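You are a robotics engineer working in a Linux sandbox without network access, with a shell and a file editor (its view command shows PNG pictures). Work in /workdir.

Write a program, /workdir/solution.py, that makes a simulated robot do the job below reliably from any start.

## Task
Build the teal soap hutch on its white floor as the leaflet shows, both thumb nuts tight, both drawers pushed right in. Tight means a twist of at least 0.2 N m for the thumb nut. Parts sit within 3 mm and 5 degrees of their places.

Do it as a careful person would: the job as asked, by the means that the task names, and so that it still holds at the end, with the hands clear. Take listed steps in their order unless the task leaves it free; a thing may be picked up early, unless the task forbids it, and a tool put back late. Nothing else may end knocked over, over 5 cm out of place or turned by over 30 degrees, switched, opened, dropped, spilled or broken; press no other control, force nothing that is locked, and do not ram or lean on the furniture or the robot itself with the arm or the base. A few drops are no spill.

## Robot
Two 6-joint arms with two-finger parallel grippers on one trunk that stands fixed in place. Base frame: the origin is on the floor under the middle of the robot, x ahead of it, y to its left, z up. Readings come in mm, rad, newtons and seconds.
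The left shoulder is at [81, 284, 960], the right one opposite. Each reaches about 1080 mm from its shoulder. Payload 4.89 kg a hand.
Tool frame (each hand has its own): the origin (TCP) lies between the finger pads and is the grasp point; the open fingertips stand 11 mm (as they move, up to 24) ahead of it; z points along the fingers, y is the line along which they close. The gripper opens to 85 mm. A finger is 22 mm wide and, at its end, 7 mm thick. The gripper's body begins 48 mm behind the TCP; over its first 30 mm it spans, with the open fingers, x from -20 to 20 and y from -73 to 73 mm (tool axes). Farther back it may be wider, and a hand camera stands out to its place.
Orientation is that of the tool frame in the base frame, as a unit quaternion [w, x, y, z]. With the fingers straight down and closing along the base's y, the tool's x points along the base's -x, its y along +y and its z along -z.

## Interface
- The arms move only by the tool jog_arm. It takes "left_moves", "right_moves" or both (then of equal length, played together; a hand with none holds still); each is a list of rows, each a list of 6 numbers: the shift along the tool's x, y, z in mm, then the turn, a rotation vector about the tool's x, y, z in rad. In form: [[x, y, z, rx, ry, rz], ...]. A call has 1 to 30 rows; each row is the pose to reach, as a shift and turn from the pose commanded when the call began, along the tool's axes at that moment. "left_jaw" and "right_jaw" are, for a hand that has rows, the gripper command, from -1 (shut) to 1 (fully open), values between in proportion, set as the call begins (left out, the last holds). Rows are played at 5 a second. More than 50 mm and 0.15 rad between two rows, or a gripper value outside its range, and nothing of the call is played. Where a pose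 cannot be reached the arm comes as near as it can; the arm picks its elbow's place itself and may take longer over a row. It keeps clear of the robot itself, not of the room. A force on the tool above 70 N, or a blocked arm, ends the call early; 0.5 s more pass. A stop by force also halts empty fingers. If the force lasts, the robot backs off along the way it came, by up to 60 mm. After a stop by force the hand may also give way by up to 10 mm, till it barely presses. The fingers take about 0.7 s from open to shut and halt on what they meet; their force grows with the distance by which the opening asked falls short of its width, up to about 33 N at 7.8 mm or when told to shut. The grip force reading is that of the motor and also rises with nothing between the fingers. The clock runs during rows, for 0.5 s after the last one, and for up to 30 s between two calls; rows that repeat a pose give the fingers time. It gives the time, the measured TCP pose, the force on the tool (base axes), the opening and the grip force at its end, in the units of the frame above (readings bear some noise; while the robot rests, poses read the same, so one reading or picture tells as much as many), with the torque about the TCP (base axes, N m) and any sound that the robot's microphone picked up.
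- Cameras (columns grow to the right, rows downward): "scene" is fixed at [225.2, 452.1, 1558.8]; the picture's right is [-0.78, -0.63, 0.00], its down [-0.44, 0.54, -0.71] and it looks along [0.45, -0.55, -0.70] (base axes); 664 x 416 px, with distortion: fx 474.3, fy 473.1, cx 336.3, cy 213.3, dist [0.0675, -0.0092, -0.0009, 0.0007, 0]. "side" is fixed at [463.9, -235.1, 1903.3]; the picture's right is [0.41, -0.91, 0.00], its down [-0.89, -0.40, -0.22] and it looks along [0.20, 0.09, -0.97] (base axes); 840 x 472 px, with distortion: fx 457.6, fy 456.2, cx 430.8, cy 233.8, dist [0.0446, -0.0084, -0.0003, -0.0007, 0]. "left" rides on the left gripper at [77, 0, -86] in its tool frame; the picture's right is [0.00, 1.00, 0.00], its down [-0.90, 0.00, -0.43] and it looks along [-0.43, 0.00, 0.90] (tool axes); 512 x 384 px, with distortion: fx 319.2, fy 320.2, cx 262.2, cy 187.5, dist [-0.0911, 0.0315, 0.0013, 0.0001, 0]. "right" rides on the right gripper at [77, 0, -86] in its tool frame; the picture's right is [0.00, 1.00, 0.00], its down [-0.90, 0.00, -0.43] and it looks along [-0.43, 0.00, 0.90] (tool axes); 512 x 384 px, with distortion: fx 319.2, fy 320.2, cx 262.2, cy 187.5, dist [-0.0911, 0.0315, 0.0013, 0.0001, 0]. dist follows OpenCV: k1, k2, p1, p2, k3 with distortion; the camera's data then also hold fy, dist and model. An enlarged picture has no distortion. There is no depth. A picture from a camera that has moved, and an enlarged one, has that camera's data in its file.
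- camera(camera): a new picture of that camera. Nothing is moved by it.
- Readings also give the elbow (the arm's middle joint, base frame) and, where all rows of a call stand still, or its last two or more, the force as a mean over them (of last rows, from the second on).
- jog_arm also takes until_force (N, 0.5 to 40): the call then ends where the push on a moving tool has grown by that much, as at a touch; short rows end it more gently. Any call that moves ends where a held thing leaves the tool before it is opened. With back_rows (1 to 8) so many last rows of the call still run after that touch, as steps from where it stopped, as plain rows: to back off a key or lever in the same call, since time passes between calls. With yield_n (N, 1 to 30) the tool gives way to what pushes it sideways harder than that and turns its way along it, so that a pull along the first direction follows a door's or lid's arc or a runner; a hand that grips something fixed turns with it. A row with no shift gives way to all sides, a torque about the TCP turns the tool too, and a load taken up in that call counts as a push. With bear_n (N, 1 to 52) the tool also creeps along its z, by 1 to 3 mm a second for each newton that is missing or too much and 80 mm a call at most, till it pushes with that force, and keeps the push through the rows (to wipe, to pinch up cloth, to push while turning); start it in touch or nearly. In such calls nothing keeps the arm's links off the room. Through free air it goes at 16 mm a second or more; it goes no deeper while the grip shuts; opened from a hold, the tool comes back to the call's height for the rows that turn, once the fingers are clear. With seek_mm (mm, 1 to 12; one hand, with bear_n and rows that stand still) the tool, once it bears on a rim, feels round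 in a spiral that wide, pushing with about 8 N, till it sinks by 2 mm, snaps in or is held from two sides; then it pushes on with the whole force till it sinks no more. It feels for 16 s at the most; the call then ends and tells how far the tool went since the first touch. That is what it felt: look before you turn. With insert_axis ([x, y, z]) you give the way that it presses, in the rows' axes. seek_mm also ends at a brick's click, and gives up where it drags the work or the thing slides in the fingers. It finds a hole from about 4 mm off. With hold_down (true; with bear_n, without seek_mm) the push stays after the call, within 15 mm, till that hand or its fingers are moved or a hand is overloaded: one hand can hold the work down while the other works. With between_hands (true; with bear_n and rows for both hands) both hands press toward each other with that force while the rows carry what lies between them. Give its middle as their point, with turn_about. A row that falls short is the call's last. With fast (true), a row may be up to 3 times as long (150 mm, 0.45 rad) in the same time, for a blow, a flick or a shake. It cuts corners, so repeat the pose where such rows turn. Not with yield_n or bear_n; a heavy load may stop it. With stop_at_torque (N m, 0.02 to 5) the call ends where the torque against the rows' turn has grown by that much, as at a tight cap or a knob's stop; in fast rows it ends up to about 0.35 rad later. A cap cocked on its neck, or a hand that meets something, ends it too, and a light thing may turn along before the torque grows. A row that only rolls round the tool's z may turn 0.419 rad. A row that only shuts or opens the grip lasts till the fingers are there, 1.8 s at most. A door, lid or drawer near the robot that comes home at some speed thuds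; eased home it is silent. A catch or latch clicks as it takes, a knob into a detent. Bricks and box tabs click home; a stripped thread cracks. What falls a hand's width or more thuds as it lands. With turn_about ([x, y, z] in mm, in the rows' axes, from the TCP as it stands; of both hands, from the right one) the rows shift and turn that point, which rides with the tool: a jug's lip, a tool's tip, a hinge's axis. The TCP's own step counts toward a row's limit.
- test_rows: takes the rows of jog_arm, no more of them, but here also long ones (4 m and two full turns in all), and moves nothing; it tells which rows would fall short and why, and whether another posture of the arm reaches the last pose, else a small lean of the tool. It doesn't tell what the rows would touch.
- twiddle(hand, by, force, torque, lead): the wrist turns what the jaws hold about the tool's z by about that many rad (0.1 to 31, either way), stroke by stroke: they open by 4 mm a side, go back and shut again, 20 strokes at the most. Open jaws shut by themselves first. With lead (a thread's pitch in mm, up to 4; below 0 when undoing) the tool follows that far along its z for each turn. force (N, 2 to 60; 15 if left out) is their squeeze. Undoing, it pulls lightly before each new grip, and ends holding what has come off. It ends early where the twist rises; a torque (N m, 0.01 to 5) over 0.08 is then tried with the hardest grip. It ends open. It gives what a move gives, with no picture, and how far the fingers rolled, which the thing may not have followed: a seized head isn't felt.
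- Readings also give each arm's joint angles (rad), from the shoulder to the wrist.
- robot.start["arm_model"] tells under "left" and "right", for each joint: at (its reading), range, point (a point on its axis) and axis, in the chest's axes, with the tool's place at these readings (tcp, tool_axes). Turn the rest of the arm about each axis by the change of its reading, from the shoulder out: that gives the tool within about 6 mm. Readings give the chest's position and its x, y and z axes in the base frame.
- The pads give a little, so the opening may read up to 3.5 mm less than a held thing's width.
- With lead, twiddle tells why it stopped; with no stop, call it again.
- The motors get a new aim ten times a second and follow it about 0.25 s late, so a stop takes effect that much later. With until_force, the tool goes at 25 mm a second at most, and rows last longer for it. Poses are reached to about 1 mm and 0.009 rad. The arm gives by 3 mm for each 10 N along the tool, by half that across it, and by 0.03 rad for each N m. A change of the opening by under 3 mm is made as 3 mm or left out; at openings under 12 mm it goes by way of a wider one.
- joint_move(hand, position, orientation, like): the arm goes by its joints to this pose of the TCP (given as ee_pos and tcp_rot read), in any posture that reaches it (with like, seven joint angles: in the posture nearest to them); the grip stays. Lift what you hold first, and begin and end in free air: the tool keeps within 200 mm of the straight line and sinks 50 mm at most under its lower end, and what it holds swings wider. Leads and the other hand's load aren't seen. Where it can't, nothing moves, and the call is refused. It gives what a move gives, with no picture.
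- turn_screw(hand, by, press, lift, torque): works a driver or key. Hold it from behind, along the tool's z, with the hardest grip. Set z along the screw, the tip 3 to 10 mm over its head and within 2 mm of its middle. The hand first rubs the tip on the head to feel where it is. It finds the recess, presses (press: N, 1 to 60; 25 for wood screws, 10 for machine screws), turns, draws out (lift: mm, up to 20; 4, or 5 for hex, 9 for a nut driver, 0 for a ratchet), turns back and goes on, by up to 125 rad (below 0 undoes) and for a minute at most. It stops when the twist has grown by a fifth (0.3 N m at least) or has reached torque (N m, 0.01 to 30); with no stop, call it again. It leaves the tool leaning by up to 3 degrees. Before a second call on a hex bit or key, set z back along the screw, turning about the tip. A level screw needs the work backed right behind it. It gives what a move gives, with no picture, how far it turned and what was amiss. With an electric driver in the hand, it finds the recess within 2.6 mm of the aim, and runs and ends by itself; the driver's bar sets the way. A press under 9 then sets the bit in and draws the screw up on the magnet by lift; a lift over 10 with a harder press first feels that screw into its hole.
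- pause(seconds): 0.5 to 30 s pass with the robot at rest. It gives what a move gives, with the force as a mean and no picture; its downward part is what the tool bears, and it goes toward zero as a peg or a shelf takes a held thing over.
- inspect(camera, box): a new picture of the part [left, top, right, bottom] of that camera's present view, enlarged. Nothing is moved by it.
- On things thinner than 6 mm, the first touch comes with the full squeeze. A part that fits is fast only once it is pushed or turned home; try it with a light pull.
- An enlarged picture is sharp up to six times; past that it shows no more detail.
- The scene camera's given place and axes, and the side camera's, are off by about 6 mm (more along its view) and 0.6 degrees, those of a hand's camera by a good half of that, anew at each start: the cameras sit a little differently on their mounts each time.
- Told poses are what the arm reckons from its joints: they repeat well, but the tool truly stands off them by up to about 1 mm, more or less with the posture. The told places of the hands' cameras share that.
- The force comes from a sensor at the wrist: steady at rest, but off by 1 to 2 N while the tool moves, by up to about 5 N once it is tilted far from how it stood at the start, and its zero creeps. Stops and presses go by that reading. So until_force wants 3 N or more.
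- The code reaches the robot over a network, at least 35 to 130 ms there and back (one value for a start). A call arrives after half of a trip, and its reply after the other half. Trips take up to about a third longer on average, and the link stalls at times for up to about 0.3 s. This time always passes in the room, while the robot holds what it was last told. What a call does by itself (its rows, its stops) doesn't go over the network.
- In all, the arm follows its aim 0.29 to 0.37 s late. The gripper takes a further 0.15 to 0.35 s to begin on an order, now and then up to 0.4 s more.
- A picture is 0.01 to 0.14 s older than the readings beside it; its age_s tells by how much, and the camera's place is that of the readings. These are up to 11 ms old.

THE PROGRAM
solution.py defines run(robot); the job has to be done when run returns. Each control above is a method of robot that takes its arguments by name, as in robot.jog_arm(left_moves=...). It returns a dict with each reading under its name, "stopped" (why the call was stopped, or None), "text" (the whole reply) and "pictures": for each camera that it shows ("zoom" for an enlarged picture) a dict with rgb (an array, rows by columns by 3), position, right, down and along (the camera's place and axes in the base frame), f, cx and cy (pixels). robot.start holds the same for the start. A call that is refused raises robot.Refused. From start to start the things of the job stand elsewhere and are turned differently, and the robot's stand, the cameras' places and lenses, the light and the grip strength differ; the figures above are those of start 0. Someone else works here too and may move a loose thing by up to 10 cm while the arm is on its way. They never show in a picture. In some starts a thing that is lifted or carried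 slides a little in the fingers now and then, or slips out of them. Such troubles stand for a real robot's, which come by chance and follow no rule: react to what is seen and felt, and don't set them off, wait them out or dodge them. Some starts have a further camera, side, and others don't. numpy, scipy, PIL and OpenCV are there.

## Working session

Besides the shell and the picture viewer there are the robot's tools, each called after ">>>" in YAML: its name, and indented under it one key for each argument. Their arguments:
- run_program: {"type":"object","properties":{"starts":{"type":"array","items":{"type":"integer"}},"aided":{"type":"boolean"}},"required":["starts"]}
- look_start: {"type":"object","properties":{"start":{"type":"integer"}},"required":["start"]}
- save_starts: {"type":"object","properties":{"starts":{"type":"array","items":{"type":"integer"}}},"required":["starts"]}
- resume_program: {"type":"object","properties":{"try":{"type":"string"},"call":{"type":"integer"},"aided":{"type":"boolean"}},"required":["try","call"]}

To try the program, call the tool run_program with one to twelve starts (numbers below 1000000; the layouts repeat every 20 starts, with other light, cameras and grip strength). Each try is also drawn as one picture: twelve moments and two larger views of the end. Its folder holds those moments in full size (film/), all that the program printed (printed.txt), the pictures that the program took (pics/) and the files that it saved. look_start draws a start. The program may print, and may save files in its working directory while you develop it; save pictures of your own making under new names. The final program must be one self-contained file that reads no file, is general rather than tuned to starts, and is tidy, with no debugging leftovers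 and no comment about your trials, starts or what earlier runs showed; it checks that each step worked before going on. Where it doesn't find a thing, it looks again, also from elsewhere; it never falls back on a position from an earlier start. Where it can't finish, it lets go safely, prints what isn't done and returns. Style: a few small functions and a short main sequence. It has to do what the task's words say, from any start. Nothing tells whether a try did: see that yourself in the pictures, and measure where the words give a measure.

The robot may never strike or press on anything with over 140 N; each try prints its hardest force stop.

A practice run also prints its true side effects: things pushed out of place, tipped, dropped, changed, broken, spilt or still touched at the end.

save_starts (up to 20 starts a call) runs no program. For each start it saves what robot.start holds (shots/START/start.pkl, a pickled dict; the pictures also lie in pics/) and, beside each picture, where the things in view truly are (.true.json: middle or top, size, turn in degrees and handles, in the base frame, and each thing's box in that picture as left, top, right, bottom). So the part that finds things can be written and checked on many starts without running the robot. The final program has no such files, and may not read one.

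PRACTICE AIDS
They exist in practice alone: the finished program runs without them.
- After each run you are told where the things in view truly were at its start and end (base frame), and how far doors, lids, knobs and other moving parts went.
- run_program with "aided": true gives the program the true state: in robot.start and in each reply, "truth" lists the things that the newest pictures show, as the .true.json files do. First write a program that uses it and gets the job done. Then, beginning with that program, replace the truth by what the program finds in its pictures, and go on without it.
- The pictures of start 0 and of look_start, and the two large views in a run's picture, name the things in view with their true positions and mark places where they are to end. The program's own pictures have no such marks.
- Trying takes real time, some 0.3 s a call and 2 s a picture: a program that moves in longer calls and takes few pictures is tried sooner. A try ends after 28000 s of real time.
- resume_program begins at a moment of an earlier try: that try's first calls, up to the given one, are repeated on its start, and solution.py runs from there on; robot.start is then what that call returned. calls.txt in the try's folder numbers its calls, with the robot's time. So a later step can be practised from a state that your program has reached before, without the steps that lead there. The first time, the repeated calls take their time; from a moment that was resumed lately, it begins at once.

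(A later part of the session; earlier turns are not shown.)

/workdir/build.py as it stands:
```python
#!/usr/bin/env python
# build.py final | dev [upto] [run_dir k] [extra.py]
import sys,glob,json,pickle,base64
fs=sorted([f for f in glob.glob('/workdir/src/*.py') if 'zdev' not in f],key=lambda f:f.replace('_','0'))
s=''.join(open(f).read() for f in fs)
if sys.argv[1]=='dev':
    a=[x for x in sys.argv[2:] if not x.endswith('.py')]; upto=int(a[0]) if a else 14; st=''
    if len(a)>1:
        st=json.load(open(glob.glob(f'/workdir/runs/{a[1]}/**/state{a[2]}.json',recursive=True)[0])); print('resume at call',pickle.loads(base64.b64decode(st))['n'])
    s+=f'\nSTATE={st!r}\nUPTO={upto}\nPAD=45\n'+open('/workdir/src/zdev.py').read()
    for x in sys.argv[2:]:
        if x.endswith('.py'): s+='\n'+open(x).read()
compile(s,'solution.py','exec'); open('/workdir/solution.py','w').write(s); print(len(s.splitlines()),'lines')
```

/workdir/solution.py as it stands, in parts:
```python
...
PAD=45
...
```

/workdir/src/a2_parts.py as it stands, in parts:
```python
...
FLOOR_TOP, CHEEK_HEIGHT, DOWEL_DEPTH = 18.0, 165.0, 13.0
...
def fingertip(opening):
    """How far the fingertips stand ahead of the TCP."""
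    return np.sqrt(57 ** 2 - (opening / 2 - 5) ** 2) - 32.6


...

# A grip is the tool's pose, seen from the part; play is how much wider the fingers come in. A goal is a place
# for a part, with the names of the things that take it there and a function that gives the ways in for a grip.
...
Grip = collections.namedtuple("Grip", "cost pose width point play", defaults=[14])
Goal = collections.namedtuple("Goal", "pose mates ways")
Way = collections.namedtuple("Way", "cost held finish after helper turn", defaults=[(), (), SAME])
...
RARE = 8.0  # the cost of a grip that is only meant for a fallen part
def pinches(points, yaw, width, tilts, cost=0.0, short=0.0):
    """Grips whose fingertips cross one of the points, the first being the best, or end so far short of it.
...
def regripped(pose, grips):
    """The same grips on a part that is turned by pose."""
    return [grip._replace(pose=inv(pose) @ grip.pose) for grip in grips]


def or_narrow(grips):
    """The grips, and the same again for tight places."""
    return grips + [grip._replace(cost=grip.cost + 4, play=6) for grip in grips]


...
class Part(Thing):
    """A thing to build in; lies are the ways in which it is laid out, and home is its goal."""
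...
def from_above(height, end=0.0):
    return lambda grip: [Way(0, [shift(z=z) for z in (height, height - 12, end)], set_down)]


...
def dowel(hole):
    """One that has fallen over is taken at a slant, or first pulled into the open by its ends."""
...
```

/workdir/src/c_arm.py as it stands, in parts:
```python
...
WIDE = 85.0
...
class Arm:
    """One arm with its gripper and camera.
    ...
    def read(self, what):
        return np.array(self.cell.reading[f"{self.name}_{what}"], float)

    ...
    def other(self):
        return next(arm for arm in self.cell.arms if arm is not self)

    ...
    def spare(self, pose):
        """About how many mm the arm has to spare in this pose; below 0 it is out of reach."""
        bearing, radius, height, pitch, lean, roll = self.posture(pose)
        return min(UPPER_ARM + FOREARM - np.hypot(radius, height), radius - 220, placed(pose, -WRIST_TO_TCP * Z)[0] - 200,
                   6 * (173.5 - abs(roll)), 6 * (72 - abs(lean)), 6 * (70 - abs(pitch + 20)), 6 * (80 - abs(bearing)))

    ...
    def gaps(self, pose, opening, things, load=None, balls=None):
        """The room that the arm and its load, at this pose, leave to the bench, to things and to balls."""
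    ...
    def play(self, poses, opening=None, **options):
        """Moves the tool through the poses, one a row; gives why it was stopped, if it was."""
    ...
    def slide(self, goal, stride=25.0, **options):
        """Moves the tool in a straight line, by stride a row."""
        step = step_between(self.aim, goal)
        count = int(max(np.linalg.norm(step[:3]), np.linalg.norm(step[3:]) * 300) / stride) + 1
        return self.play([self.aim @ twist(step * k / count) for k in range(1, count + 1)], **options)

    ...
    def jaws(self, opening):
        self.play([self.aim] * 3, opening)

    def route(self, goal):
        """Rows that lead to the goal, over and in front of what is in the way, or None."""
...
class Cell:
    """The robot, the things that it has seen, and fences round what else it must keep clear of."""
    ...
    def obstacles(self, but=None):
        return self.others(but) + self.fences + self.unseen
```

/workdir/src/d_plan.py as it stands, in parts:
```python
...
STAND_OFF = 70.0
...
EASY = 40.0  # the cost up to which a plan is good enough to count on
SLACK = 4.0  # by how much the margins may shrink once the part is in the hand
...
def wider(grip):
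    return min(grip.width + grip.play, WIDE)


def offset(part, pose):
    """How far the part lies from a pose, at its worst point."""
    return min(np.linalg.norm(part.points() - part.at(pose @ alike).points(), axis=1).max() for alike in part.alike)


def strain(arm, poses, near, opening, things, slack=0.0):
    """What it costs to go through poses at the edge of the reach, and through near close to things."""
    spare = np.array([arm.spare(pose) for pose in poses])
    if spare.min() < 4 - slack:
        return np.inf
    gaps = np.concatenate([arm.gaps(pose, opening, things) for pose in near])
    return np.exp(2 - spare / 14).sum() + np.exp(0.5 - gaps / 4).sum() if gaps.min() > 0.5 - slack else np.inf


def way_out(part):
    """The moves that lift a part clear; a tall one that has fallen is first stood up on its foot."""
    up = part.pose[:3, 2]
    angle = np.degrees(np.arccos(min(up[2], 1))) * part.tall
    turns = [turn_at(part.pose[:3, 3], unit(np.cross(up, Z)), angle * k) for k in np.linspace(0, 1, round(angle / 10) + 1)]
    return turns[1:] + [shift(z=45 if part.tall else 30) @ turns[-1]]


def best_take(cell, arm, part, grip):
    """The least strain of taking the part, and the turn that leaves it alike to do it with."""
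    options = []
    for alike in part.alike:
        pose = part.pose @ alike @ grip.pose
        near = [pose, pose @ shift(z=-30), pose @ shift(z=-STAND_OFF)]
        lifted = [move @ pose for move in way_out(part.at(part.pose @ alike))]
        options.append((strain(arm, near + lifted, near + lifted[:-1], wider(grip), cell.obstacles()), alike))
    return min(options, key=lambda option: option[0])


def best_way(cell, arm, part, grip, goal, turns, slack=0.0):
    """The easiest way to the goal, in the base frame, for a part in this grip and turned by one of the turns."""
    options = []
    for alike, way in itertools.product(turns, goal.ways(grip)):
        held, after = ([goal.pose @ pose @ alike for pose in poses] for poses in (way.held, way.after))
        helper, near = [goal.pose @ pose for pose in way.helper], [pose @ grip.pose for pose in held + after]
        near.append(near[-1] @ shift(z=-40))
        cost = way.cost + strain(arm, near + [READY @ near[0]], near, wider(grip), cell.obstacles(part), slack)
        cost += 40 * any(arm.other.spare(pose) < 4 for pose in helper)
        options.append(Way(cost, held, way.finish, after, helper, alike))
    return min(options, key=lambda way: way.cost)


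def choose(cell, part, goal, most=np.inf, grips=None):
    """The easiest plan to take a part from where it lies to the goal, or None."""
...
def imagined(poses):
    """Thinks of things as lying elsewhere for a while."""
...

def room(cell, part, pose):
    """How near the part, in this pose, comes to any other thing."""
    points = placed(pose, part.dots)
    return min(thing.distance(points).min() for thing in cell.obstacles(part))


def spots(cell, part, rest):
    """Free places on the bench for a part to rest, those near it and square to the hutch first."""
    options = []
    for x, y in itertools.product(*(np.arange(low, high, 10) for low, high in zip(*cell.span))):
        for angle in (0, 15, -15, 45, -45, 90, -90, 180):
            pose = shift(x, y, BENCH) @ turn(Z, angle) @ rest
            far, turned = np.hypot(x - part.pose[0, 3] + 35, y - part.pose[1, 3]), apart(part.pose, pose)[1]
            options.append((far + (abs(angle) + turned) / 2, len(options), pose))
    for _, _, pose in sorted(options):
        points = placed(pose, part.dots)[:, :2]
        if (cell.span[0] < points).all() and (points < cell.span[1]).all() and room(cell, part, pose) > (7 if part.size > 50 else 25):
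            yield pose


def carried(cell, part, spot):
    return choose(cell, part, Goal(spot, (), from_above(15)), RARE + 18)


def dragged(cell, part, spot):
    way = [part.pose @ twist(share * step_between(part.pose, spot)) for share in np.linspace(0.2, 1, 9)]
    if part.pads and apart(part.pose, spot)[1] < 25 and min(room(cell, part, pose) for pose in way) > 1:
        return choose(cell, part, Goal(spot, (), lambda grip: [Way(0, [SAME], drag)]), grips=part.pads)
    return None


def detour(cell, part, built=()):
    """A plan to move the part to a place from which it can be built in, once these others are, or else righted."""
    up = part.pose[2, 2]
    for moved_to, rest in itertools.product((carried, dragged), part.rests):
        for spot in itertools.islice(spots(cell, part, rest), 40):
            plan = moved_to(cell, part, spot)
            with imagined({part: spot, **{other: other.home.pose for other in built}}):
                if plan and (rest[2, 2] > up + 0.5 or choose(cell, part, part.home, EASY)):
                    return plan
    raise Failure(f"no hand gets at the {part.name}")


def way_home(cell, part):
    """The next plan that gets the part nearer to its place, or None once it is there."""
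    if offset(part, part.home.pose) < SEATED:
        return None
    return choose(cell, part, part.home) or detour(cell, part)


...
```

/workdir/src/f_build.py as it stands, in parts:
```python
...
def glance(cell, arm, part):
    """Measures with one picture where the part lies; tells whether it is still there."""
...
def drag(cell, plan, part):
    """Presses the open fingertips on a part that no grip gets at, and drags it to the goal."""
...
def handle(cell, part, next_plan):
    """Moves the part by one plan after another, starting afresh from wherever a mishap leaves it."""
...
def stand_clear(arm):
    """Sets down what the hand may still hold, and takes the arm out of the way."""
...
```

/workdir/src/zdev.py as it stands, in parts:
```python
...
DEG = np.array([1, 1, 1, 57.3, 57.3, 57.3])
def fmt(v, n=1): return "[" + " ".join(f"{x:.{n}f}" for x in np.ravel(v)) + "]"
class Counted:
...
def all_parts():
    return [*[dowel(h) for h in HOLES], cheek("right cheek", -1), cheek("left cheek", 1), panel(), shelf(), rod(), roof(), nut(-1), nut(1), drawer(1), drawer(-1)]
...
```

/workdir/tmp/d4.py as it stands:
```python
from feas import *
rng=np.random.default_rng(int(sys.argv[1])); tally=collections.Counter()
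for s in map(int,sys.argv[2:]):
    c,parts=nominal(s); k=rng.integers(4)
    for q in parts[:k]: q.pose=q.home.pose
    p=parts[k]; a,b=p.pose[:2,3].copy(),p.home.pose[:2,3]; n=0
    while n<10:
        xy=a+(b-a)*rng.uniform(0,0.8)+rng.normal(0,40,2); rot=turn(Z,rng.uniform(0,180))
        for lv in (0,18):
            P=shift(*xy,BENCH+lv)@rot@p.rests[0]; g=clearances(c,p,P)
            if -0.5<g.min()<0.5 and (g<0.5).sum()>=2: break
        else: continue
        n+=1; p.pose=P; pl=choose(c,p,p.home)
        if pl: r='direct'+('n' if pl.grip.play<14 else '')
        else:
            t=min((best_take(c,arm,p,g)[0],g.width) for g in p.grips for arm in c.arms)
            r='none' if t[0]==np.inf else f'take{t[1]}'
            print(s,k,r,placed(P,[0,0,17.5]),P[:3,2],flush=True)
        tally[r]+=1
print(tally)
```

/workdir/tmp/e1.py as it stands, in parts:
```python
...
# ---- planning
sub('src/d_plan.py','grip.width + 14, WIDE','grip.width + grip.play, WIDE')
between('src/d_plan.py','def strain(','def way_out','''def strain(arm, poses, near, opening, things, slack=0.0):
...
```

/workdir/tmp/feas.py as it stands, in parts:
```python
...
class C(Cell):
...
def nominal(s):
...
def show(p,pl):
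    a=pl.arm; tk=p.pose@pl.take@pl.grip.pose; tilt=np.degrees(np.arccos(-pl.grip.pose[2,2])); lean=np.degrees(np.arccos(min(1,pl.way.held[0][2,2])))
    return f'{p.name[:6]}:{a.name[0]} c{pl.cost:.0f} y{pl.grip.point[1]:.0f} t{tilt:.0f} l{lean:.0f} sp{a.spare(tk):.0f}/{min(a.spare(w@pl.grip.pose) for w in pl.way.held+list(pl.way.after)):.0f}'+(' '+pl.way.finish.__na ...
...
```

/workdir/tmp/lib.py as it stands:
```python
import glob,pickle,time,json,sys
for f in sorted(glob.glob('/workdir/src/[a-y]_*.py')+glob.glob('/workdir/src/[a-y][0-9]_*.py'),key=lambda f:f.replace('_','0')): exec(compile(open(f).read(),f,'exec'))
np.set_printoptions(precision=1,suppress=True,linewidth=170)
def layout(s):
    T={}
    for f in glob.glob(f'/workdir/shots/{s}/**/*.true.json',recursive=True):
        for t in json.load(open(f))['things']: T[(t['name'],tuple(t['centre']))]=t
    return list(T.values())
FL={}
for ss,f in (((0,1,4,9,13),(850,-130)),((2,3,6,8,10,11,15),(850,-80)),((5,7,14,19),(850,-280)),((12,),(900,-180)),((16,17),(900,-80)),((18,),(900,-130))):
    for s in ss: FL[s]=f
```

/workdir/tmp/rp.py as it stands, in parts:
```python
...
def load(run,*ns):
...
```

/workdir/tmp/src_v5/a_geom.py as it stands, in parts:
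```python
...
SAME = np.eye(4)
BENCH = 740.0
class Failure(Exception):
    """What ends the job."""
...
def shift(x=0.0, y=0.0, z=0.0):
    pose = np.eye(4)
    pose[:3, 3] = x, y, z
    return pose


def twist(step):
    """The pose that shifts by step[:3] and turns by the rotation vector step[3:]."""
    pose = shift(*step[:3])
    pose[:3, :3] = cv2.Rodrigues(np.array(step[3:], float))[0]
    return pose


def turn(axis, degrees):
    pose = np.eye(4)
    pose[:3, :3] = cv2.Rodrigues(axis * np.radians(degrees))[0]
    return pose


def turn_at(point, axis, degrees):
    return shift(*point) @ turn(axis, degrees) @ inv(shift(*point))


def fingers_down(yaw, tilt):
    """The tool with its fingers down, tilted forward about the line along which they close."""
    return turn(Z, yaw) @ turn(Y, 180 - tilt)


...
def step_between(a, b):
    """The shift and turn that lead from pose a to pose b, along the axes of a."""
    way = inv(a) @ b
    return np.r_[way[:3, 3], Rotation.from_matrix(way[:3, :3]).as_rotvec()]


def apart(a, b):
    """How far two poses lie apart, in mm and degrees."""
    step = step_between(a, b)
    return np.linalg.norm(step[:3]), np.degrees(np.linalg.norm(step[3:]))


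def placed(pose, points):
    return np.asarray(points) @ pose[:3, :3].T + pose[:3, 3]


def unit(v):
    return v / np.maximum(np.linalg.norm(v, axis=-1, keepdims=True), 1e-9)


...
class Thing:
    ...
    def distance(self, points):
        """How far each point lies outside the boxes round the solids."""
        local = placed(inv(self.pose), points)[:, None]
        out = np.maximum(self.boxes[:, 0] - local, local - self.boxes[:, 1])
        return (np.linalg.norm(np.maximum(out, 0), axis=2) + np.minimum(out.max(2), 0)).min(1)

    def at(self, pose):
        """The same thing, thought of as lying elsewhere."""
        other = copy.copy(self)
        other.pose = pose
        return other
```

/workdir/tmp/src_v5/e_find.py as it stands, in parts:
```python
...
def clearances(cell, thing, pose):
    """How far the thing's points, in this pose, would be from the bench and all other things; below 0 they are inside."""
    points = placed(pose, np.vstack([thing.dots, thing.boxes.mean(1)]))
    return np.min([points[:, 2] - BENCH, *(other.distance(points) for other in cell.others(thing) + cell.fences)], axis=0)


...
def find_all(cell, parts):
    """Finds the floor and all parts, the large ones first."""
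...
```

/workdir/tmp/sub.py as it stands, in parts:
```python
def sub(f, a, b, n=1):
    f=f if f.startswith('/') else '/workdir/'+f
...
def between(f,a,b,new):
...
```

```bash
cd /workdir/tmp; cat > e3.py <<'E'
from sub import *
between('src/a2_parts.py','def dowel(hole)','    return Part("dowel"','''def dowel(hole):
    """One that has fallen over is taken at a slant, or first pulled into the open."""
    lying = shift(z=4) @ turn(Y, 90) @ shift(z=-17.5)
    slanted = [grip for tilt in (45, 60, 75, 90)
               for grip in pinches([(0, 0, 12)], 0, 8, (tilt, -tilt), RARE, 22 * np.cos(np.radians(tilt)) - 3.3)]
    by_ends = pinches([(0, 0, 0.8)], 90, 35, (0,), RARE + 4) + pinches([(0, 0, 0.8)], 90, 35, (-38, 38), RARE + 4, 2)
    grips = pinches([(0, 0, 17)], 0, 8, range(-40, 41, 10))[:9] + or_narrow(slanted + regripped(lying, by_ends))
''')
E
python e3.py; sed -i "s/r='direct'+('n' if pl.grip.play<14 else '')/r='direct'+('n' if pl.grip.play<14 else '')+str(round(np.degrees(np.arccos(-pl.grip.pose[2,2]))))/; s/print(s,k,r,placed(P,\[0,0,17.5\]),P\[:3,2\],flush=True)/pts=p.points(); print(s,k,r,placed(P,[0,0,17.5]),P[:3,2],sorted((round(t.distance(pts).min()),t.name) for t in c.others(p))[:3],flush=True)/" d4.py
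export OMP_NUM_THREADS=1; (python d4.py 1 0 2 5 12 > f1.txt 2>&1 &); timeout 560 python d4.py 2 7 16 3 9 > f2.txt 2>&1; sleep 20; cat f1.txt f2.txt
```

```text
0 1 take35 [665.5  44.5 744. ] [-0.7  0.7  0. ] [(9, 'thumb nut'), (20, 'roof'), (41, 'rod')]
0 1 none [734.3 141.4 744. ] [-1.   0.1  0. ] [(0, 'right cheek'), (1, 'thumb nut'), (29, 'rests')]
0 1 take8 [727.1 -83.6 744. ] [0.9 0.5 0. ] [(3, 'roof'), (21, 'floor'), (136, 'rests')]
0 1 none [ 749.1 -168.2  744. ] [0.7 0.8 0. ] [(3, 'floor'), (30, 'roof'), (141, 'drawer')]
0 1 none [729.1  57.5 744. ] [-0.5  0.9  0. ] [(7, 'rests'), (9, 'floor'), (19, 'rod')]
2 2 take35 [689.2 255.4 744. ] [0.4 0.9 0. ] [(2, 'thumb nut'), (15, 'dowel strip'), (47, 'left cheek')]
2 2 none [729.5 267.7 744. ] [0.3 0.9 0. ] [(2, 'thumb nut'), (8, 'left cheek'), (47, 'back panel')]
2 2 none [830.6 149.1 744. ] [0.4 0.9 0. ] [(16, 'rod'), (22, 'comb'), (26, 'right cheek')]
2 2 none [690.1 219.3 744. ] [-1.   0.1  0. ] [(2, 'thumb nut'), (7, 'dowel strip'), (39, 'right cheek')]
2 2 take35 [809.9 138.4 744. ] [-0.3  1.   0. ] [(16, 'rod'), (22, 'comb'), (35, 'floor')]
2 2 take35 [788.2 118.5 744. ] [1.  0.2 0. ] [(16, 'rests'), (18, 'rod'), (23, 'floor')]
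5 0 none [709.9 -45.6 744. ] [0.6 0.8 0. ] [(10, 'thumb nut'), (14, 'rod'), (17, 'rests')]
5 0 take35 [704.1  50.2 744. ] [0.1 1.  0. ] [(28, 'thumb nut'), (34, 'dowel strip'), (36, 'left cheek')]
12 1 none [783.4  89.8 744. ] [-0.8  0.7  0. ] [(1, 'thumb nut'), (6, 'right cheek'), (20, 'rests')]
12 1 take8 [ 826.8 -219.3  762. ] [-0.9  0.5  0. ] [(0, 'floor'), (13, 'roof'), (125, 'dowel')]
12 1 take35 [669.2 120.6 744. ] [-0.5  0.9  0. ] [(6, 'dowel strip'), (61, 'dowel'), (62, 'thumb nut')]
12 1 none [669.6 123.5 744. ] [0.5 0.9 0. ] [(5, 'dowel strip'), (53, 'dowel'), (61, 'thumb nut')]
Counter({'direct45': 19, 'none': 9, 'take35': 6, 'take8': 2, 'directn45': 2, 'direct60': 1, 'directn60': 1})
7 3 none [668.1 -34.1 744. ] [-0.3  1.   0. ] [(5, 'thumb nut'), (12, 'dowel strip'), (23, 'rod')]
7 3 none [765.4 -27.5 744. ] [0.2 1.  0. ] [(2, 'right cheek'), (4, 'rests'), (24, 'comb')]
7 3 take35 [745.8 -21.7 744. ] [-1.   0.1  0. ] [(10, 'right cheek'), (17, 'rests'), (18, 'thumb nut')]
7 3 none [695.8 111.2 744. ] [-0.5  0.8  0. ] [(13, 'back panel'), (19, 'dowel strip'), (43, 'left cheek')]
7 3 take8 [673.7 -18.  744. ] [-0.9  0.3  0. ] [(4, 'dowel strip'), (17, 'thumb nut'), (18, 'thumb nut')]
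7 3 none [690.6 -48.7 744. ] [-0.6  0.8  0. ] [(14, 'rod'), (16, 'thumb nut'), (22, 'roof')]
7 3 none [718.5 -56.5 744. ] [0.8 0.7 0. ] [(3, 'rests'), (15, 'rod'), (17, 'roof')]
16 1 none [794.1  13.5 744. ] [0.6 0.8 0. ] [(2, 'floor'), (9, 'roof'), (84, 'rests')]
16 1 none [760.2 149.  744. ] [-1.   0.3  0. ] [(9, 'rests'), (16, 'rod'), (48, 'dowel strip')]
3 2 none [699.1 234.6 744. ] [0.7 0.7 0. ] [(2, 'thumb nut'), (20, 'dowel strip'), (36, 'left cheek')]
3 2 take35 [816.9 115.2 744. ] [1.  0.3 0. ] [(19, 'rod'), (20, 'floor'), (45, 'rests')]
3 2 none [720.8 204.5 744. ] [-0.6  0.8  0. ] [(3, 'thumb nut'), (12, 'right cheek'), (33, 'rests')]
3 2 none [851.1 149.4 744. ] [0.3 0.9 0. ] [(16, 'rod'), (25, 'comb'), (25, 'right cheek')]
3 2 take8 [827.2  97.7 744. ] [0.2 1.  0. ] [(10, 'floor'), (23, 'rod'), (64, 'comb')]
3 2 take35 [714.1 236.1 744. ] [-1.   0.3  0. ] [(13, 'thumb nut'), (27, 'right cheek'), (30, 'left cheek')]
3 2 none [796.4 102.1 744. ] [0.8 0.6 0. ] [(2, 'floor'), (25, 'rod'), (32, 'rests')]
3 2 none [862.5 172.4 744. ] [0.7 0.8 0. ] [(5, 'right cheek'), (6, 'comb'), (26, 'rod')]
9 1 take35 [626.5 213.7 744. ] [0. 1. 0.] [(4, 'dowel strip'), (18, 'dowel'), (47, 'dowel')]
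9 1 take35 [ 783.1 -115.   762. ] [0.9 0.5 0. ] [(0, 'floor'), (33, 'roof'), (172, 'rests')]
9 1 take35 [699.1  95.8 744. ] [0.4 0.9 0. ] [(7, 'thumb nut'), (14, 'rod'), (27, 'rests')]
9 1 none [712.6  96.4 744. ] [-0.7  0.7  0. ] [(7, 'thumb nut'), (10, 'rests'), (16, 'rod')]
Counter({'none': 13, 'direct45': 12, 'take35': 6, 'direct60': 4, 'directn45': 3, 'take8': 2})
```

```bash
cd /workdir/tmp; cat > d5.py <<'E'
from feas import *
import re
L=[l for f in ('f1.txt','f2.txt') for l in open(f) if ' none ' in l]
def best(c,p,C,ax,offs,yaws,tilts,rolls=(0,)):
    out=(-99,None); obs=c.obstacles(p)
    a0=np.degrees(np.arctan2(ax[1],ax[0]))
    for off,yaw,tilt,flip,roll in itertools.product(offs,yaws,tilts,(0,180),rolls):
        op=8+6+(24*np.sin(np.radians(abs(yaw))))
        # lowest fingertip corner at 0.8 above the surface, the pad centred off along the axis
        T=turn(Z,a0+yaw+flip)@turn(X,roll)@fingers_down(0,tilt)
        low=min(placed(T,[[x,y,fingertip(op)] for x in (-11,11) for y in (-op/2-7.5,op/2+7.5)]),key=lambda q:q[2]); low2=placed(T,[np.clip(-11*np.sign(tilt),-11,11)*-1 if False else 0,0,fingertip(op)])
        mid=placed(T,[np.clip(0.3*tilt,-11,11),0,fingertip(op)])
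        pose=shift(C[0]+off*ax[0]-mid[0],C[1]+off*ax[1]-mid[1],C[2]-3.2-low[2])@T
        for arm in c.arms:
            near=[pose,pose@shift(z=-30),pose@shift(z=-70)]
            if min(arm.spare(q) for q in near)<4: continue
            G=np.min([arm.gaps(q,op,obs)[1:] for q in near],0)
            for i,t in enumerate(obs):
                if t.name=='floor' and C[2]>755: G[i]=max(G[i],G[i]+3) 
            k=G.argmin()
            if G[k]>out[0]: out=(round(G[k],1),obs[k].name[:7],off,yaw,tilt)
            break
    return out
for l in L[int(sys.argv[1])::2]:
    v=[float(x) for x in re.findall(r'-?\d+\.?\d*',l)[:8]]; s,k=int(v[0]),int(v[1]); C=np.array(v[2:5]); ax=unit(np.array(v[5:8]))
    c,parts=nominal(s)
    for q in parts[:k]: q.pose=q.home.pose
    p=parts[k]; T=range(-45,46,15)
    print(s,C.round(),best(c,p,C,ax,(0,),(0,),T),best(c,p,C,ax,(-20,-10,10,20),(0,),T),best(c,p,C,ax,(-15,0,15),(-40,-20,20,40),T),flush=True)
E
export OMP_NUM_THREADS=1; (python d5.py 0 > g1.txt 2>&1 &); python d5.py 1 > g2.txt 2>&1; sleep 5; cat g1.txt g2.txt | sed 's/np.float64//g'
```

```text
0 [734. 141. 744.] ((-2.5), 'right c', 0, 0, 15) ((1.5), 'thumb n', 10, 0, -30) ((0.0), 'thumb n', 15, -20, 30)
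0 [729.  58. 744.] ((-5.5), 'rests', 0, 0, 0) ((-0.1), 'floor', -20, 0, 15) ((0.3), 'rests', -15, -20, -45)
2 [831. 149. 744.] ((-3.2), 'rod', 0, 0, 15) ((-2.5), 'rod', -20, 0, -45) ((0.8), 'rod', -15, -40, -30)
5 [710. -46. 744.] ((-0.9), 'rod', 0, 0, 15) ((-0.9), 'rod', -20, 0, -15) ((0.5), 'rod', -15, -40, 45)
12 [670. 124. 744.] ((-3.3), 'dowel s', 0, 0, 45) ((4.9), 'dowel s', -20, 0, -45) ((7.4), 'dowel s', -15, -40, -15)
7 [765. -28. 744.] ((1.3), 'rests', 0, 0, -15) ((-2.7), 'rests', -10, 0, -15) ((-2.1), 'rests', 0, 20, 15)
7 [691. -49. 744.] ((1.1), 'rod', 0, 0, 45) ((0.7), 'thumb n', 10, 0, 30) ((5.0), 'thumb n', 15, 40, -15)
16 [794.  14. 744.] ((-2.0), 'roof', 0, 0, 15) ((-3.7), 'roof', -10, 0, -30) ((-0.2), 'floor', 0, -40, -15)
3 [699. 235. 744.] ((0.7), 'thumb n', 0, 0, 30) ((6.4), 'thumb n', 10, 0, 30) ((6.1), 'thumb n', 15, -20, -15)
3 [851. 149. 744.] ((-3.6), 'rod', 0, 0, 15) ((-1.0), 'rod', 10, 0, 15) ((1.8), 'rod', -15, 20, -30)
3 [862. 172. 744.] ((-3.3), 'rod', 0, 0, 45) ((-2.1), 'rod', -20, 0, -45) ((-0.0), 'rod', -15, 40, 15)
0 [ 749. -168.  744.] ((-3.6), 'floor', 0, 0, 30) ((5.5), 'roof', -20, 0, 30) ((10.4), 'floor', -15, -40, -15)
2 [730. 268. 744.] ((-6.3), 'left ch', 0, 0, -30) ((-4.1), 'right c', -10, 0, -15) ((-1.2), 'thumb n', -15, -40, 45)
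2 [690. 219. 744.] ((-2.6), 'thumb n', 0, 0, 15) ((1.4), 'thumb n', 10, 0, 0) ((0.4), 'thumb n', 0, 40, 15)
12 [783.  90. 744.] ((-6.4), 'right c', 0, 0, -30) ((-2.1), 'right c', 10, 0, -45) ((-0.6), 'thumb n', 15, 20, -30)
7 [668. -34. 744.] ((-2.6), 'thumb n', 0, 0, 45) ((-0.2), 'thumb n', 20, 0, 30) ((0.8), 'thumb n', -15, 40, 30)
7 [696. 111. 744.] ((-1.5), 'back pa', 0, 0, -30) ((-0.7), 'left ch', -20, 0, -15) ((0.0), 'back pa', -15, 20, 45)
7 [718. -56. 744.] ((-3.2), 'rests', 0, 0, -45) ((-1.1), 'rod', -20, 0, -45) ((1.0), 'rod', 0, -40, 15)
16 [760. 149. 744.] ((-1.4), 'rod', 0, 0, 30) ((0.7), 'rod', 10, 0, -30) ((2.8), 'rod', 15, -40, -45)
3 [721. 204. 744.] ((-2.3), 'thumb n', 0, 0, -45) ((-2.6), 'thumb n', 10, 0, 45) ((4.3), 'thumb n', 0, 40, 15)
3 [796. 102. 744.] ((-0.9), 'floor', 0, 0, 45) ((0.8), 'rod', 10, 0, -30) ((8.0), 'floor', 0, 40, 30)
9 [713.  96. 744.] ((-1.3), 'rod', 0, 0, 15) ((-1.0), 'rod', 10, 0, -45) ((3.4), 'rod', 15, -40, 0)
```

View /workdir/start0/pics/000_side.png

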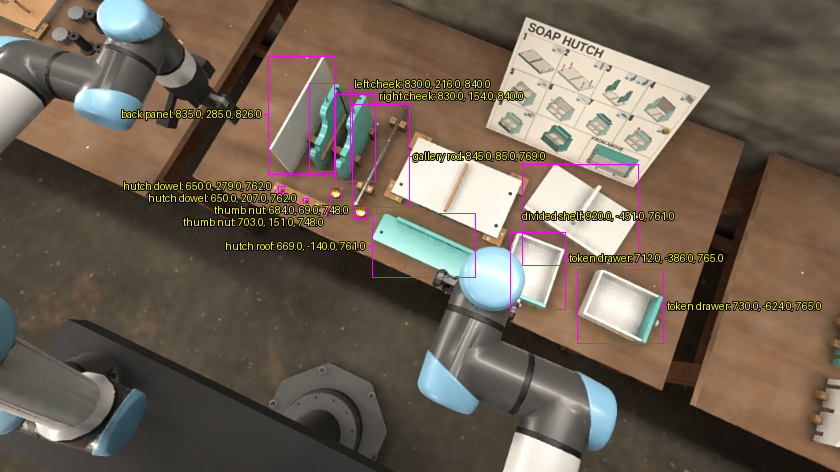

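```bash
cd /workdir/tmp; cat > e4.py <<'E'
from sub import *
between('src/a2_parts.py','# A grip is the','Goal = coll','''# A grip is the tool's pose, seen from the part; play is how much wider the fingers come in, and skew how the part
# swings round as they shut. A goal is a place for a part, with the names of the things that take it there and
# a function that gives the ways in for a grip. A way holds the part's poses, seen from the goal, up to where
# a function takes over to finish, those that the hand then goes on to, and those of a helping hand.
Grip = collections.namedtuple("Grip", "cost pose width point play skew", defaults=[14, SAME])
''')
between('src/a2_parts.py','def dowel(hole)','    return Part("dowel"','''def dowel(hole):
    """One that has fallen over is taken at a slant, or first pulled into the open by whatever grip gets at it."""
    lying = shift(z=4) @ turn(Y, 90) @ shift(z=-17.5)
    slanted = [grip for z in (12, 2, -8) for tilt in (45, 60, 75, 90)
               for grip in pinches([(0, 0, z)], 0, 8, (tilt, -tilt), RARE, 22 * np.cos(np.radians(tilt)) - 3.3)[:2]]
    skewed = [grip._replace(cost=grip.cost + abs(angle) / 4, play=6 + abs(angle) / 2.5, skew=turn_at(grip.point + 14 * Z, X, angle))
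              for grip in slanted for angle in (-40, -25, 25, 40)]
    by_ends = pinches([(0, 0, 0.8)], 90, 35, (0,), RARE + 4) + pinches([(0, 0, 0.8)], 90, 35, (-38, 38), RARE + 4, 2)
    grips = pinches([(0, 0, 17)], 0, 8, range(-40, 41, 10))[:9] + or_narrow(slanted + regripped(lying, by_ends)) + skewed
''')
between('src/d_plan.py','def strain(','def way_out','''def strain(arm, poses, near, opening, things, slack=0.0):
    """What it costs to go through poses at the edge of the reach, and through near close to things."""
    spare = np.array([arm.spare(pose) for pose in poses])
    if spare.min() < 4 - slack:
        return np.inf
    gaps = np.concatenate([arm.gaps(pose, opening, things) for pose in near])
    if gaps.min() < 0.5 - slack:
        return np.inf
    return np.exp(2 - spare / 14).sum() + np.exp(0.5 - gaps / 4).sum() - 6 * min(gaps.min() - 0.5, 0)


''')
between('src/d_plan.py','def best_take(','def best_way','''def best_take(cell, arm, part, grip):
    """The least strain of taking the part, and the turn that leaves it alike to do it with."""
    options = [(np.inf, None)]
    for take in (alike @ grip.skew for alike in part.alike):
        pose = part.pose @ take @ grip.pose
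        if pose[2, 2] < 0 and (len(part.alike) < 5 or abs(pose[2, 1]) < max(0.14, np.sqrt(1 - part.pose[2, 2] ** 2) % 0.9)):
            near = [pose, pose @ shift(z=-30), pose @ shift(z=-STAND_OFF)]
            lifted = [move @ pose for move in way_out(part.at(part.pose @ take))]
            slack = SLACK / 2 * (grip.cost >= RARE)
            options.append((strain(arm, near + lifted, near + lifted[:-1], wider(grip), cell.obstacles(), slack), take))
    return min(options, key=lambda option: option[0])


''')
sub('src/d_plan.py','''    for take in (alike @ grip.skew for alike in part.alike):
        pose = part.pose @ take @ grip.pose
        if pose[2, 2] < 0 and (len(part.alike) < 5 or abs(pose[2, 1]) < max(0.14, np.sqrt(1 - part.pose[2, 2] ** 2) % 0.9)):
''','''    takes = [alike @ grip.skew for alike in part.alike]
    slants = np.abs([(part.pose @ take @ grip.pose)[2, 1] for take in takes])
    for take in itertools.compress(takes, slants < slants.min() + 0.13):
        pose = part.pose @ take @ grip.pose
        if pose[2, 2] < 0:
''')
sub('src/d_plan.py','''"""The least strain of taking the part, and the turn that leaves it alike to do it with."""''','''"""The least strain of taking the part, the fingertips as level as can be, and the turn of the part to do it with."""''')
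between('src/d_plan.py','def room(','def way_home','''def spots(cell, part, rest):
    """Free places for a part to rest, on the bench or the hutch's floor, those near it and square to the hutch first."""
    step, margin = (10, 7) if part.size > 50 else (30, 35)
    options = []
    for x, y in itertools.product(*(np.arange(low, high, step) for low, high in zip(*cell.span))):
        for angle, level in itertools.product((0, 15, -15, 45, -45, 90, -90, 180), (BENCH, cell.floor.pose[2, 3] + FLOOR_TOP)):
            pose = shift(x, y, level) @ turn(Z, angle) @ rest
            far, turned = np.hypot(x - part.pose[0, 3] + 35, y - part.pose[1, 3]), apart(part.pose, pose)[1]
            options.append((far + (abs(angle) + turned) / 2, len(options), pose))
    for _, _, pose in sorted(options):
        points = placed(pose, part.dots)
        if (cell.span[0] < points[:, :2]).all() and (points[:, :2] < cell.span[1]).all():
            gaps = clearances(cell, part, pose)[:len(points)]
            borne = gaps.min() > -1 and gaps[points[:, 2] < points[:, 2].min() + 0.5].max() < 1
            if borne and clearances(cell, part, shift(z=margin) @ pose).min() > margin - 1:
                yield pose


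def carried(cell, part, grips, spot):
    return choose(cell, part, Goal(spot, (), from_above(15)), grips=grips)


def dragged(cell, part, grips, spot):
    way = [part.pose @ twist(share * step_between(part.pose, spot)) for share in np.linspace(0.2, 1, 9)]
    if apart(part.pose, spot)[1] < 25 and min(clearances(cell, part, shift(z=2) @ pose).min() for pose in way) > 1:
        return choose(cell, part, Goal(spot, (), lambda grip: [Way(0, [SAME], drag)]), grips=grips)
    return None


def detour(cell, part, built=()):
    """A plan to move the part to a place from which it can be built in, once these others are, or else righted."""
    up = part.pose[2, 2]
    for moved_to, grips in ((carried, part.grips), (dragged, part.pads)):
        grips = [grip for grip in grips if any(best_take(cell, arm, part, grip)[0] < np.inf for arm in cell.arms)]
        for rest in part.rests if grips else []:
            for spot in itertools.islice(spots(cell, part, rest), 40):
                plan = moved_to(cell, part, grips, spot)
                with imagined({part: spot, **{other: other.home.pose for other in built}}):
                    if plan and (rest[2, 2] > up + 0.5 or choose(cell, part, part.home, EASY)):
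                        return plan
    raise Failure(f"no hand gets at the {part.name}")


''')
s=open('d4.py').read(); i=s.index('        n+=1'); s=s[:i]+'''        n+=1; p.pose=P; t0=time.time()
        try:
            pl=way_home(c,p); r=('direct' if pl.goal is p.home else 'detour')+('S' if pl.grip.skew[2,2]<1 else 'n' if pl.grip.play<14 else '')
            g=pl.arm.gaps(p.pose@pl.take@pl.grip.pose,wider(pl.grip),c.obstacles())[1:].min()
            if r!='direct': print(s,r,show(p,pl),pl.grip.width,pl.grip.point[2],'gap',round(g,1),pl.goal.pose[:3,3],round(time.time()-t0),flush=True)
        except Failure:
            r='none'; print(s,k,r,placed(P,[0,0,17.5]),P[:3,2],min(best_take(c,arm,p,g)[0] for g in p.grips for arm in c.arms),round(time.time()-t0),flush=True)
        tally[r]+=1
print(tally)
'''; open('d4.py','w').write(s)
E
python e4.py; export OMP_NUM_THREADS=1; (python d4.py 1 0 2 5 12 > f1.txt 2>&1 &); timeout 560 python d4.py 2 7 16 3 9 > f2.txt 2>&1; sleep 10; cat f1.txt f2.txt
```

```text
0 directn dowel:r c22 y0 t45 l0 sp106/162 8 12.0 gap 0.1 [ 795. -265.  745.] 4
0 directS dowel:r c27 y0 t60 l0 sp52/84 8 12.0 gap 4.5 [ 795. -265.  745.] 5
0 detourn dowel:r c24 y0 t75 l90 sp142/85 8 -8.0 gap 1.4 [ 773.7 -184.7  762. ] 8
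0 directS dowel:r c29 y0 t45 l0 sp186/162 8 12.0 gap 0.1 [ 795. -265.  745.] 3
2 directn dowel:r c21 y0 t45 l0 sp46/129 8 12.0 gap 1.6 [890.  55. 745.] 3
2 detour dowel:l c18 y0 t90 l90 sp90/262 35 0.8 gap 2.5 [640.9 214.4 762. ] 9
2 directS dowel:l c29 y0 t60 l0 sp275/61 8 12.0 gap 0.0 [890.  55. 745.] 3
2 directS dowel:r c26 y0 t45 l0 sp59/129 8 12.0 gap -0.3 [890.  55. 745.] 3
2 directS dowel:l c36 y0 t60 l0 sp115/61 8 12.0 gap -0.8 [890.  55. 745.] 3
2 detour dowel:l c20 y0 t90 l90 sp114/93 35 0.8 gap 1.3 [785.7  46.8 762. ] 9
5 directn dowel:r c20 y0 t45 l0 sp177/176 8 12.0 gap 1.1 [ 890. -415.  745.] 5
5 directS dowel:r c26 y0 t45 l0 sp174/165 8 12.0 gap 2.3 [ 890. -415.  745.] 4
5 directS dowel:r c20 y0 t45 l0 sp170/165 8 12.0 gap 4.0 [ 890. -415.  745.] 4
12 directS dowel:r c31 y0 t45 l0 sp127/255 8 12.0 gap -1.0 [ 845. -315.  745.] 3
12 directS dowel:r c23 y0 t60 l0 sp61/91 8 12.0 gap 1.1 [ 845. -315.  745.] 5
12 directn dowel:r c24 y0 t60 l0 sp52/65 8 12.0 gap 0.7 [ 845. -315.  745.] 3
12 directn dowel:r c23 y0 t60 l0 sp67/65 8 12.0 gap 0.4 [ 845. -315.  745.] 3
12 directn dowel:r c21 y0 t45 l0 sp128/255 8 12.0 gap 0.1 [ 845. -315.  745.] 3
Counter({'direct': 22, 'directS': 9, 'directn': 6, 'detour': 2, 'detourn': 1})
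7 directS dowel:r c39 y0 t45 l0 sp82/163 8 12.0 gap -1.3 [ 795. -145.  745.] 4
7 detour dowel:r c22 y0 t75 l90 sp161/66 8 2.0 gap 0.6 [ 772.6 -148.5  762. ] 10
7 detour dowel:r c17 y0 t90 l90 sp157/133 35 0.8 gap 6.0 [640.1  14.  762. ] 10
7 detour dowel:l c20 y0 t90 l90 sp243/287 35 0.8 gap 0.2 [640.1  74.  762. ] 9
7 directS dowel:r c28 y0 t45 l0 sp164/199 8 12.0 gap 0.0 [ 795. -145.  745.] 8
7 directn dowel:r c21 y0 t45 l0 sp162/199 8 12.0 gap 0.3 [ 795. -145.  745.] 6
7 directS dowel:r c23 y0 t45 l0 sp261/199 8 12.0 gap 0.5 [ 795. -145.  745.] 4
16 detourS dowel:l c54 y0 t75 l90 sp34/12 8 2.0 gap -0.3 [841.2  23.9 762. ] 8
16 directn dowel:l c18 y0 t45 l0 sp176/75 8 12.0 gap 3.0 [ 845. -215.  745.] 3
3 detour dowel:l c23 y0 t75 l90 sp274/236 8 2.0 gap -0.0 [636.2 210.7 762. ] 10
3 directS dowel:r c30 y0 t45 l0 sp121/129 8 12.0 gap -0.1 [890.  55. 745.] 4
3 detourS dowel:l c27 y0 t60 l90 sp245/253 8 2.0 gap 2.6 [648.5 205.6 762. ] 10
3 directS dowel:l c28 y0 t60 l0 sp163/61 8 12.0 gap 0.3 [890.  55. 745.] 3
3 directn dowel:r c22 y0 t60 l0 sp95/56 8 12.0 gap 0.1 [890.  55. 745.] 6
3 directS dowel:l c36 y0 t60 l0 sp228/61 8 12.0 gap -1.5 [890.  55. 745.] 6
3 directS dowel:r c31 y0 t45 l0 sp151/129 8 12.0 gap -0.5 [890.  55. 745.] 7
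3 directS dowel:l c33 y0 t60 l0 sp78/61 8 12.0 gap -0.8 [890.  55. 745.] 2
9 detour dowel:l c16 y0 t90 l90 sp230/253 35 0.8 gap 3.8 [643.8 148.8 762. ] 7
9 directS dowel:r c23 y0 t60 l0 sp188/84 8 12.0 gap 1.6 [ 795. -265.  745.] 4
Counter({'direct': 21, 'directS': 9, 'detour': 5, 'directn': 3, 'detourS': 2})
```

```bash
cd /workdir/tmp; cat > e5.py <<'E'
from sub import *
between('src/d_plan.py','            gaps = clearances(cell, part, pose)[:len','def carried','''            feet = points[points[:, 2] < points[:, 2].min() + 0.5]
            borne = np.minimum(feet[:, 2] - BENCH, cell.floor.distance(feet)).max() < 1
            if borne and all(clearances(cell, part, shift(z=up) @ pose).min() > up - 1 for up in (0, margin)):
                yield pose


''')
E
python e5.py; cat > chaos.py <<'E'
# chaos: injected drops
DROPS = {}; rng = None
_travel = Arm.travel
def travel_drop(self, goal, opening=None):
    if self.load is not None and DROPS.get(self.load, 0) > 0 and apart(self.pose, goal)[0] > 100:
        DROPS[self.load] -= 1; poses = self.route(goal) or []
        k = int(len(poses) * rng.uniform(0.05, 0.55)); self.play(poses[:k + 1])
        print("  INJECT drop", self.load.name, "at", fmt(self.load.pose[:3, 3]))
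        self.jaws(min(self.opening + 10, WIDE)); self.jaws(0)
    return _travel(self, goal, opening)
Arm.travel = travel_drop
_way_home = way_home
def way_home(cell, part):
    pl = _way_home(cell, part)
    if pl: print(" PLAN", pl.arm.name, f"cost {pl.cost:.0f} w{pl.grip.width} play {pl.grip.play:.0f} skew {apart(SAME, pl.grip.skew)[1]:.0f} tilt {np.degrees(np.arccos(-pl.grip.pose[2, 2])):.0f}", "home" if pl.goal is part.home else fmt(pl.goal.pose[:3, 3]), pl.way.finish.__name__)
    return pl
def run(robot):
    global R, rng
    R = Counted(robot, 0); summary = []; t0 = time.time()
    rng = np.random.default_rng(int(robot.start["pictures"]["left"]["rgb"].astype(np.int64).sum()))
    cell = Cell(R); parts = all_parts(); find_all(cell, parts)
    for k, what in SCRIPT:
        part = parts[k]; n0 = R.n; print(f"== {k} {part.name} from call {R.n}")
        try:
            if callable(what): r = what(cell, parts, part)
            else:
                DROPS[part] = what; handle(cell, part, way_home); r = f"{offset(part, part.home.pose):.1f}"
                part.pose = part.home.pose; cell.hutch.append(part)
            summary.append(f"{k}#{n0}:{r}")
        except Exception as e:
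            summary.append(f"{k}#{n0}:FAILED#{R.n} " + "".join(traceback.format_exception(e)[-1:])[-70:].strip()); traceback.print_exc()
            for arm in cell.arms: stand_clear(arm)
            cell.things.remove(part)
            if k in (4, 5): break
    for arm in cell.arms: stand_clear(arm)
    print(" " * 60 * PAD + "\n" + " ".join(summary), "|", ", ".join(EVENTS), f"real {time.time() - t0:.0f}s")
def drag_test(cell, parts, part):
    for spot in spots(cell, part, SAME):
        if 20 < apart(spot, part.pose)[0] and (pl := dragged(cell, part, part.pads, spot)):
            print(" DRAG", fmt(part.pose[:3, 3]), fmt(spot[:3, 3]), apart(spot, part.pose)); drag(cell, pl, part)
            pl.arm.slide(pl.arm.aim @ shift(z=-30)); ok = glance(cell, pl.arm, part)
            return f"drag {ok} {fmt(step_between(spot, part.pose) * DEG)}"
E
cat > cA.py <<'E'
SCRIPT = [(9, drag_test), (0, 1), (1, 1), (2, 1), (3, 1)]
E
cd ..; python build.py dev; cd tmp; cat mock.py | head -50; (OMP_NUM_THREADS=1 PYTHONHASHSEED=1 python mock.py 7 > m.txt 2>&1 &);  OMP_NUM_THREADS=1 PYTHONHASHSEED=1 timeout 500 python mock.py 12 > m2.txt 2>&1; sleep 30; tail -n 2 m.txt m2.txt | cut -c1-400
```

```text
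1829 lines
"""mock.py LAYOUT [drop=part:mode,...] : runs solution.py on a kinematic stand-in (no physics) to catch code errors"""
import sys,os,importlib.util
sys.path.insert(0,'/workdir/tmp')
from feas import *
class Mock:
    class Refused(Exception): pass
    def __init__(s,layout,hooks=None):
        s.c,s.parts=nominal(layout); s.start=dict(s.c.reading); s.t=0; [setattr(p,'faces',[(a,b,'pale',d) for a,b,_,d in p.faces]) for p in s.parts[:4]]; LAB['pale']=(75,10,28); s.hooks=hooks or (lambda m,e,*a:None)
        s.pose={a.name:a.pose for a in s.c.arms}; s.open={a.name:85.0 for a in s.c.arms}; s.held={}; s.turns={}; s.tight=False
    def reply(s,stopped=None):
        r=dict(t=s.t,stopped=stopped,text=stopped or '')
        for h,P in s.pose.items():
            r.update({h+'_ee_pos':P[:3,3].tolist(),h+'_tcp_rot':np.roll(Rotation.from_matrix(P[:3,:3]).as_quat(),1).tolist(),h+'_opening':s.open[h],h+'_gripper_force':0,h+'_ft_force':[0,0,0],h+'_ft_torque':[0,0,0.5*(h in s.held and s.turns.get(s.held[h][0],0)>3 and s.tight)]})
        return r
    def pause(s,seconds): return s.reply()
    def jog_arm(s,**o):
        h='left' if 'left_moves' in o else 'right'; rows=o[h+'_moves']; assert 1<=len(rows)<=30; s.t+=len(rows)/5+.5; P0=s.pose[h]; stopped=None
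        prev=SAME
        for r in rows:
            d=step_between(prev,twist(r)); prev=twist(r)
            if np.linalg.norm(d[:3])>50 or np.linalg.norm(d[3:])>.15: raise s.Refused(f'row too long {d}')
        if h+'_jaw' in o:
            s.tight=False
            want=(o[h+'_jaw']+1)*42.5
            if want<1 and h not in s.held:
                s.open[h]=0
                for p in s.parts:
                    g=np.array([(x,y,z) for x in (-9,0,9) for y in np.arange(-42,42.1,.25) for z in (5,12,19)]); ins=p.distance(placed(P0,g))<0
                    if ins.any() and abs(g[ins,1]).min()<2:
                        ys=np.unique(g[ins,1]); run=np.split(ys,np.flatnonzero(np.diff(ys)>.3)+1); run=min(run,key=lambda r:abs(r).min())
                        w={'dowel':8,'thumb nut':27,'rod':9.5}.get(p.name,np.ptp(run)); s.open[h]=w-1; s.held[h]=(p,inv(P0)@p.pose); s.hooks(s,'grasp',h,p)
            elif want>=1:
                s.open[h]=want
                if h in s.held:
                    p,_=s.held.pop(h); d=apart(p.pose,p.home.pose)[0]
                    homes=[q.home.pose for q in s.parts if q.name==p.name]; home=min(homes,key=lambda H:apart(p.pose,H)[0]); d=apart(p.pose,home)[0]
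                    if d<18 or (p.name=='back panel' and p.pose[2,3]>900 and 0): p.pose=home
        if 'stop_at_torque' in o and h in s.held:
            p=s.held[h][0]; s.turns[p]=s.turns.get(p,0)+1
            if s.turns[p]>3: s.tight=True; rows=rows[:8]; stopped='stopped in row 8: the torque grew'
        for r in rows:
            if h in s.held and 'until_force' in o:
                p,G=s.held[h]; Q=P0@twist(r)@G; H=min([q.home.pose for q in s.parts if q.name==p.name],key=lambda H:apart(Q,H)[0])
                if Q[2,3]<p.pose[2,3] and ((apart(Q,H)[0]<80 and Q[2,3]<H[2,3]-.5+7*(p.name=='thumb nut')) or p.at(Q).points()[:,2].min()<739.5): stopped='the force on the tool changed'; break
            s.pose[h]=P0@twist(r)
            if h in s.held:
                s.held[h][0].pose=s.pose[h]@s.held[h][1]
                if s.hooks(s,'carry',h,s.held[h][0]): s.held.pop(h); s.open[h]=0; stopped='the held thing left the tool'; break
            else:
                for p in s.parts:
==> m.txt <==
0#26:0.1 1#49:0.4 2#74:0.2 3#99:0.3 4#123:0.9 5#147:0.5 6#171:0.7 7#207:0.8 8#235:0.3 9#259:1.1 10#284:0.0 11#323:0.0 12#362:0.0 13#390:0.0 end #418 |  real 205s
TRUE [0.0, 0.0, 0.0, 0.0, 0.0, 0.0, 0.0, 0.0, 0.0, 0.0, 0.0, 0.0, 0.0, 0.0]

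==> m2.txt <==
0#49:0.3 1#73:0.2 2#97:0.6 3#121:0.4 4#145:1.1 5#169:1.0 6#193:0.7 7#229:0.8 8#256:0.3 9#281:0.9 10#305:0.0 11#343:0.0 12#381:0.0 13#409:0.0 end #437 |  real 206s
TRUE [0.0, 0.0, 0.0, 0.0, 0.0, 0.0, 0.0, 0.0, 0.0, 0.0, 0.0, 0.0, 0.0, 0.0]
```

```bash
cd /workdir; python build.py dev tmp/chaos.py tmp/cA.py; cp -r src tmp/src_v6
```

```text
1874 lines
```

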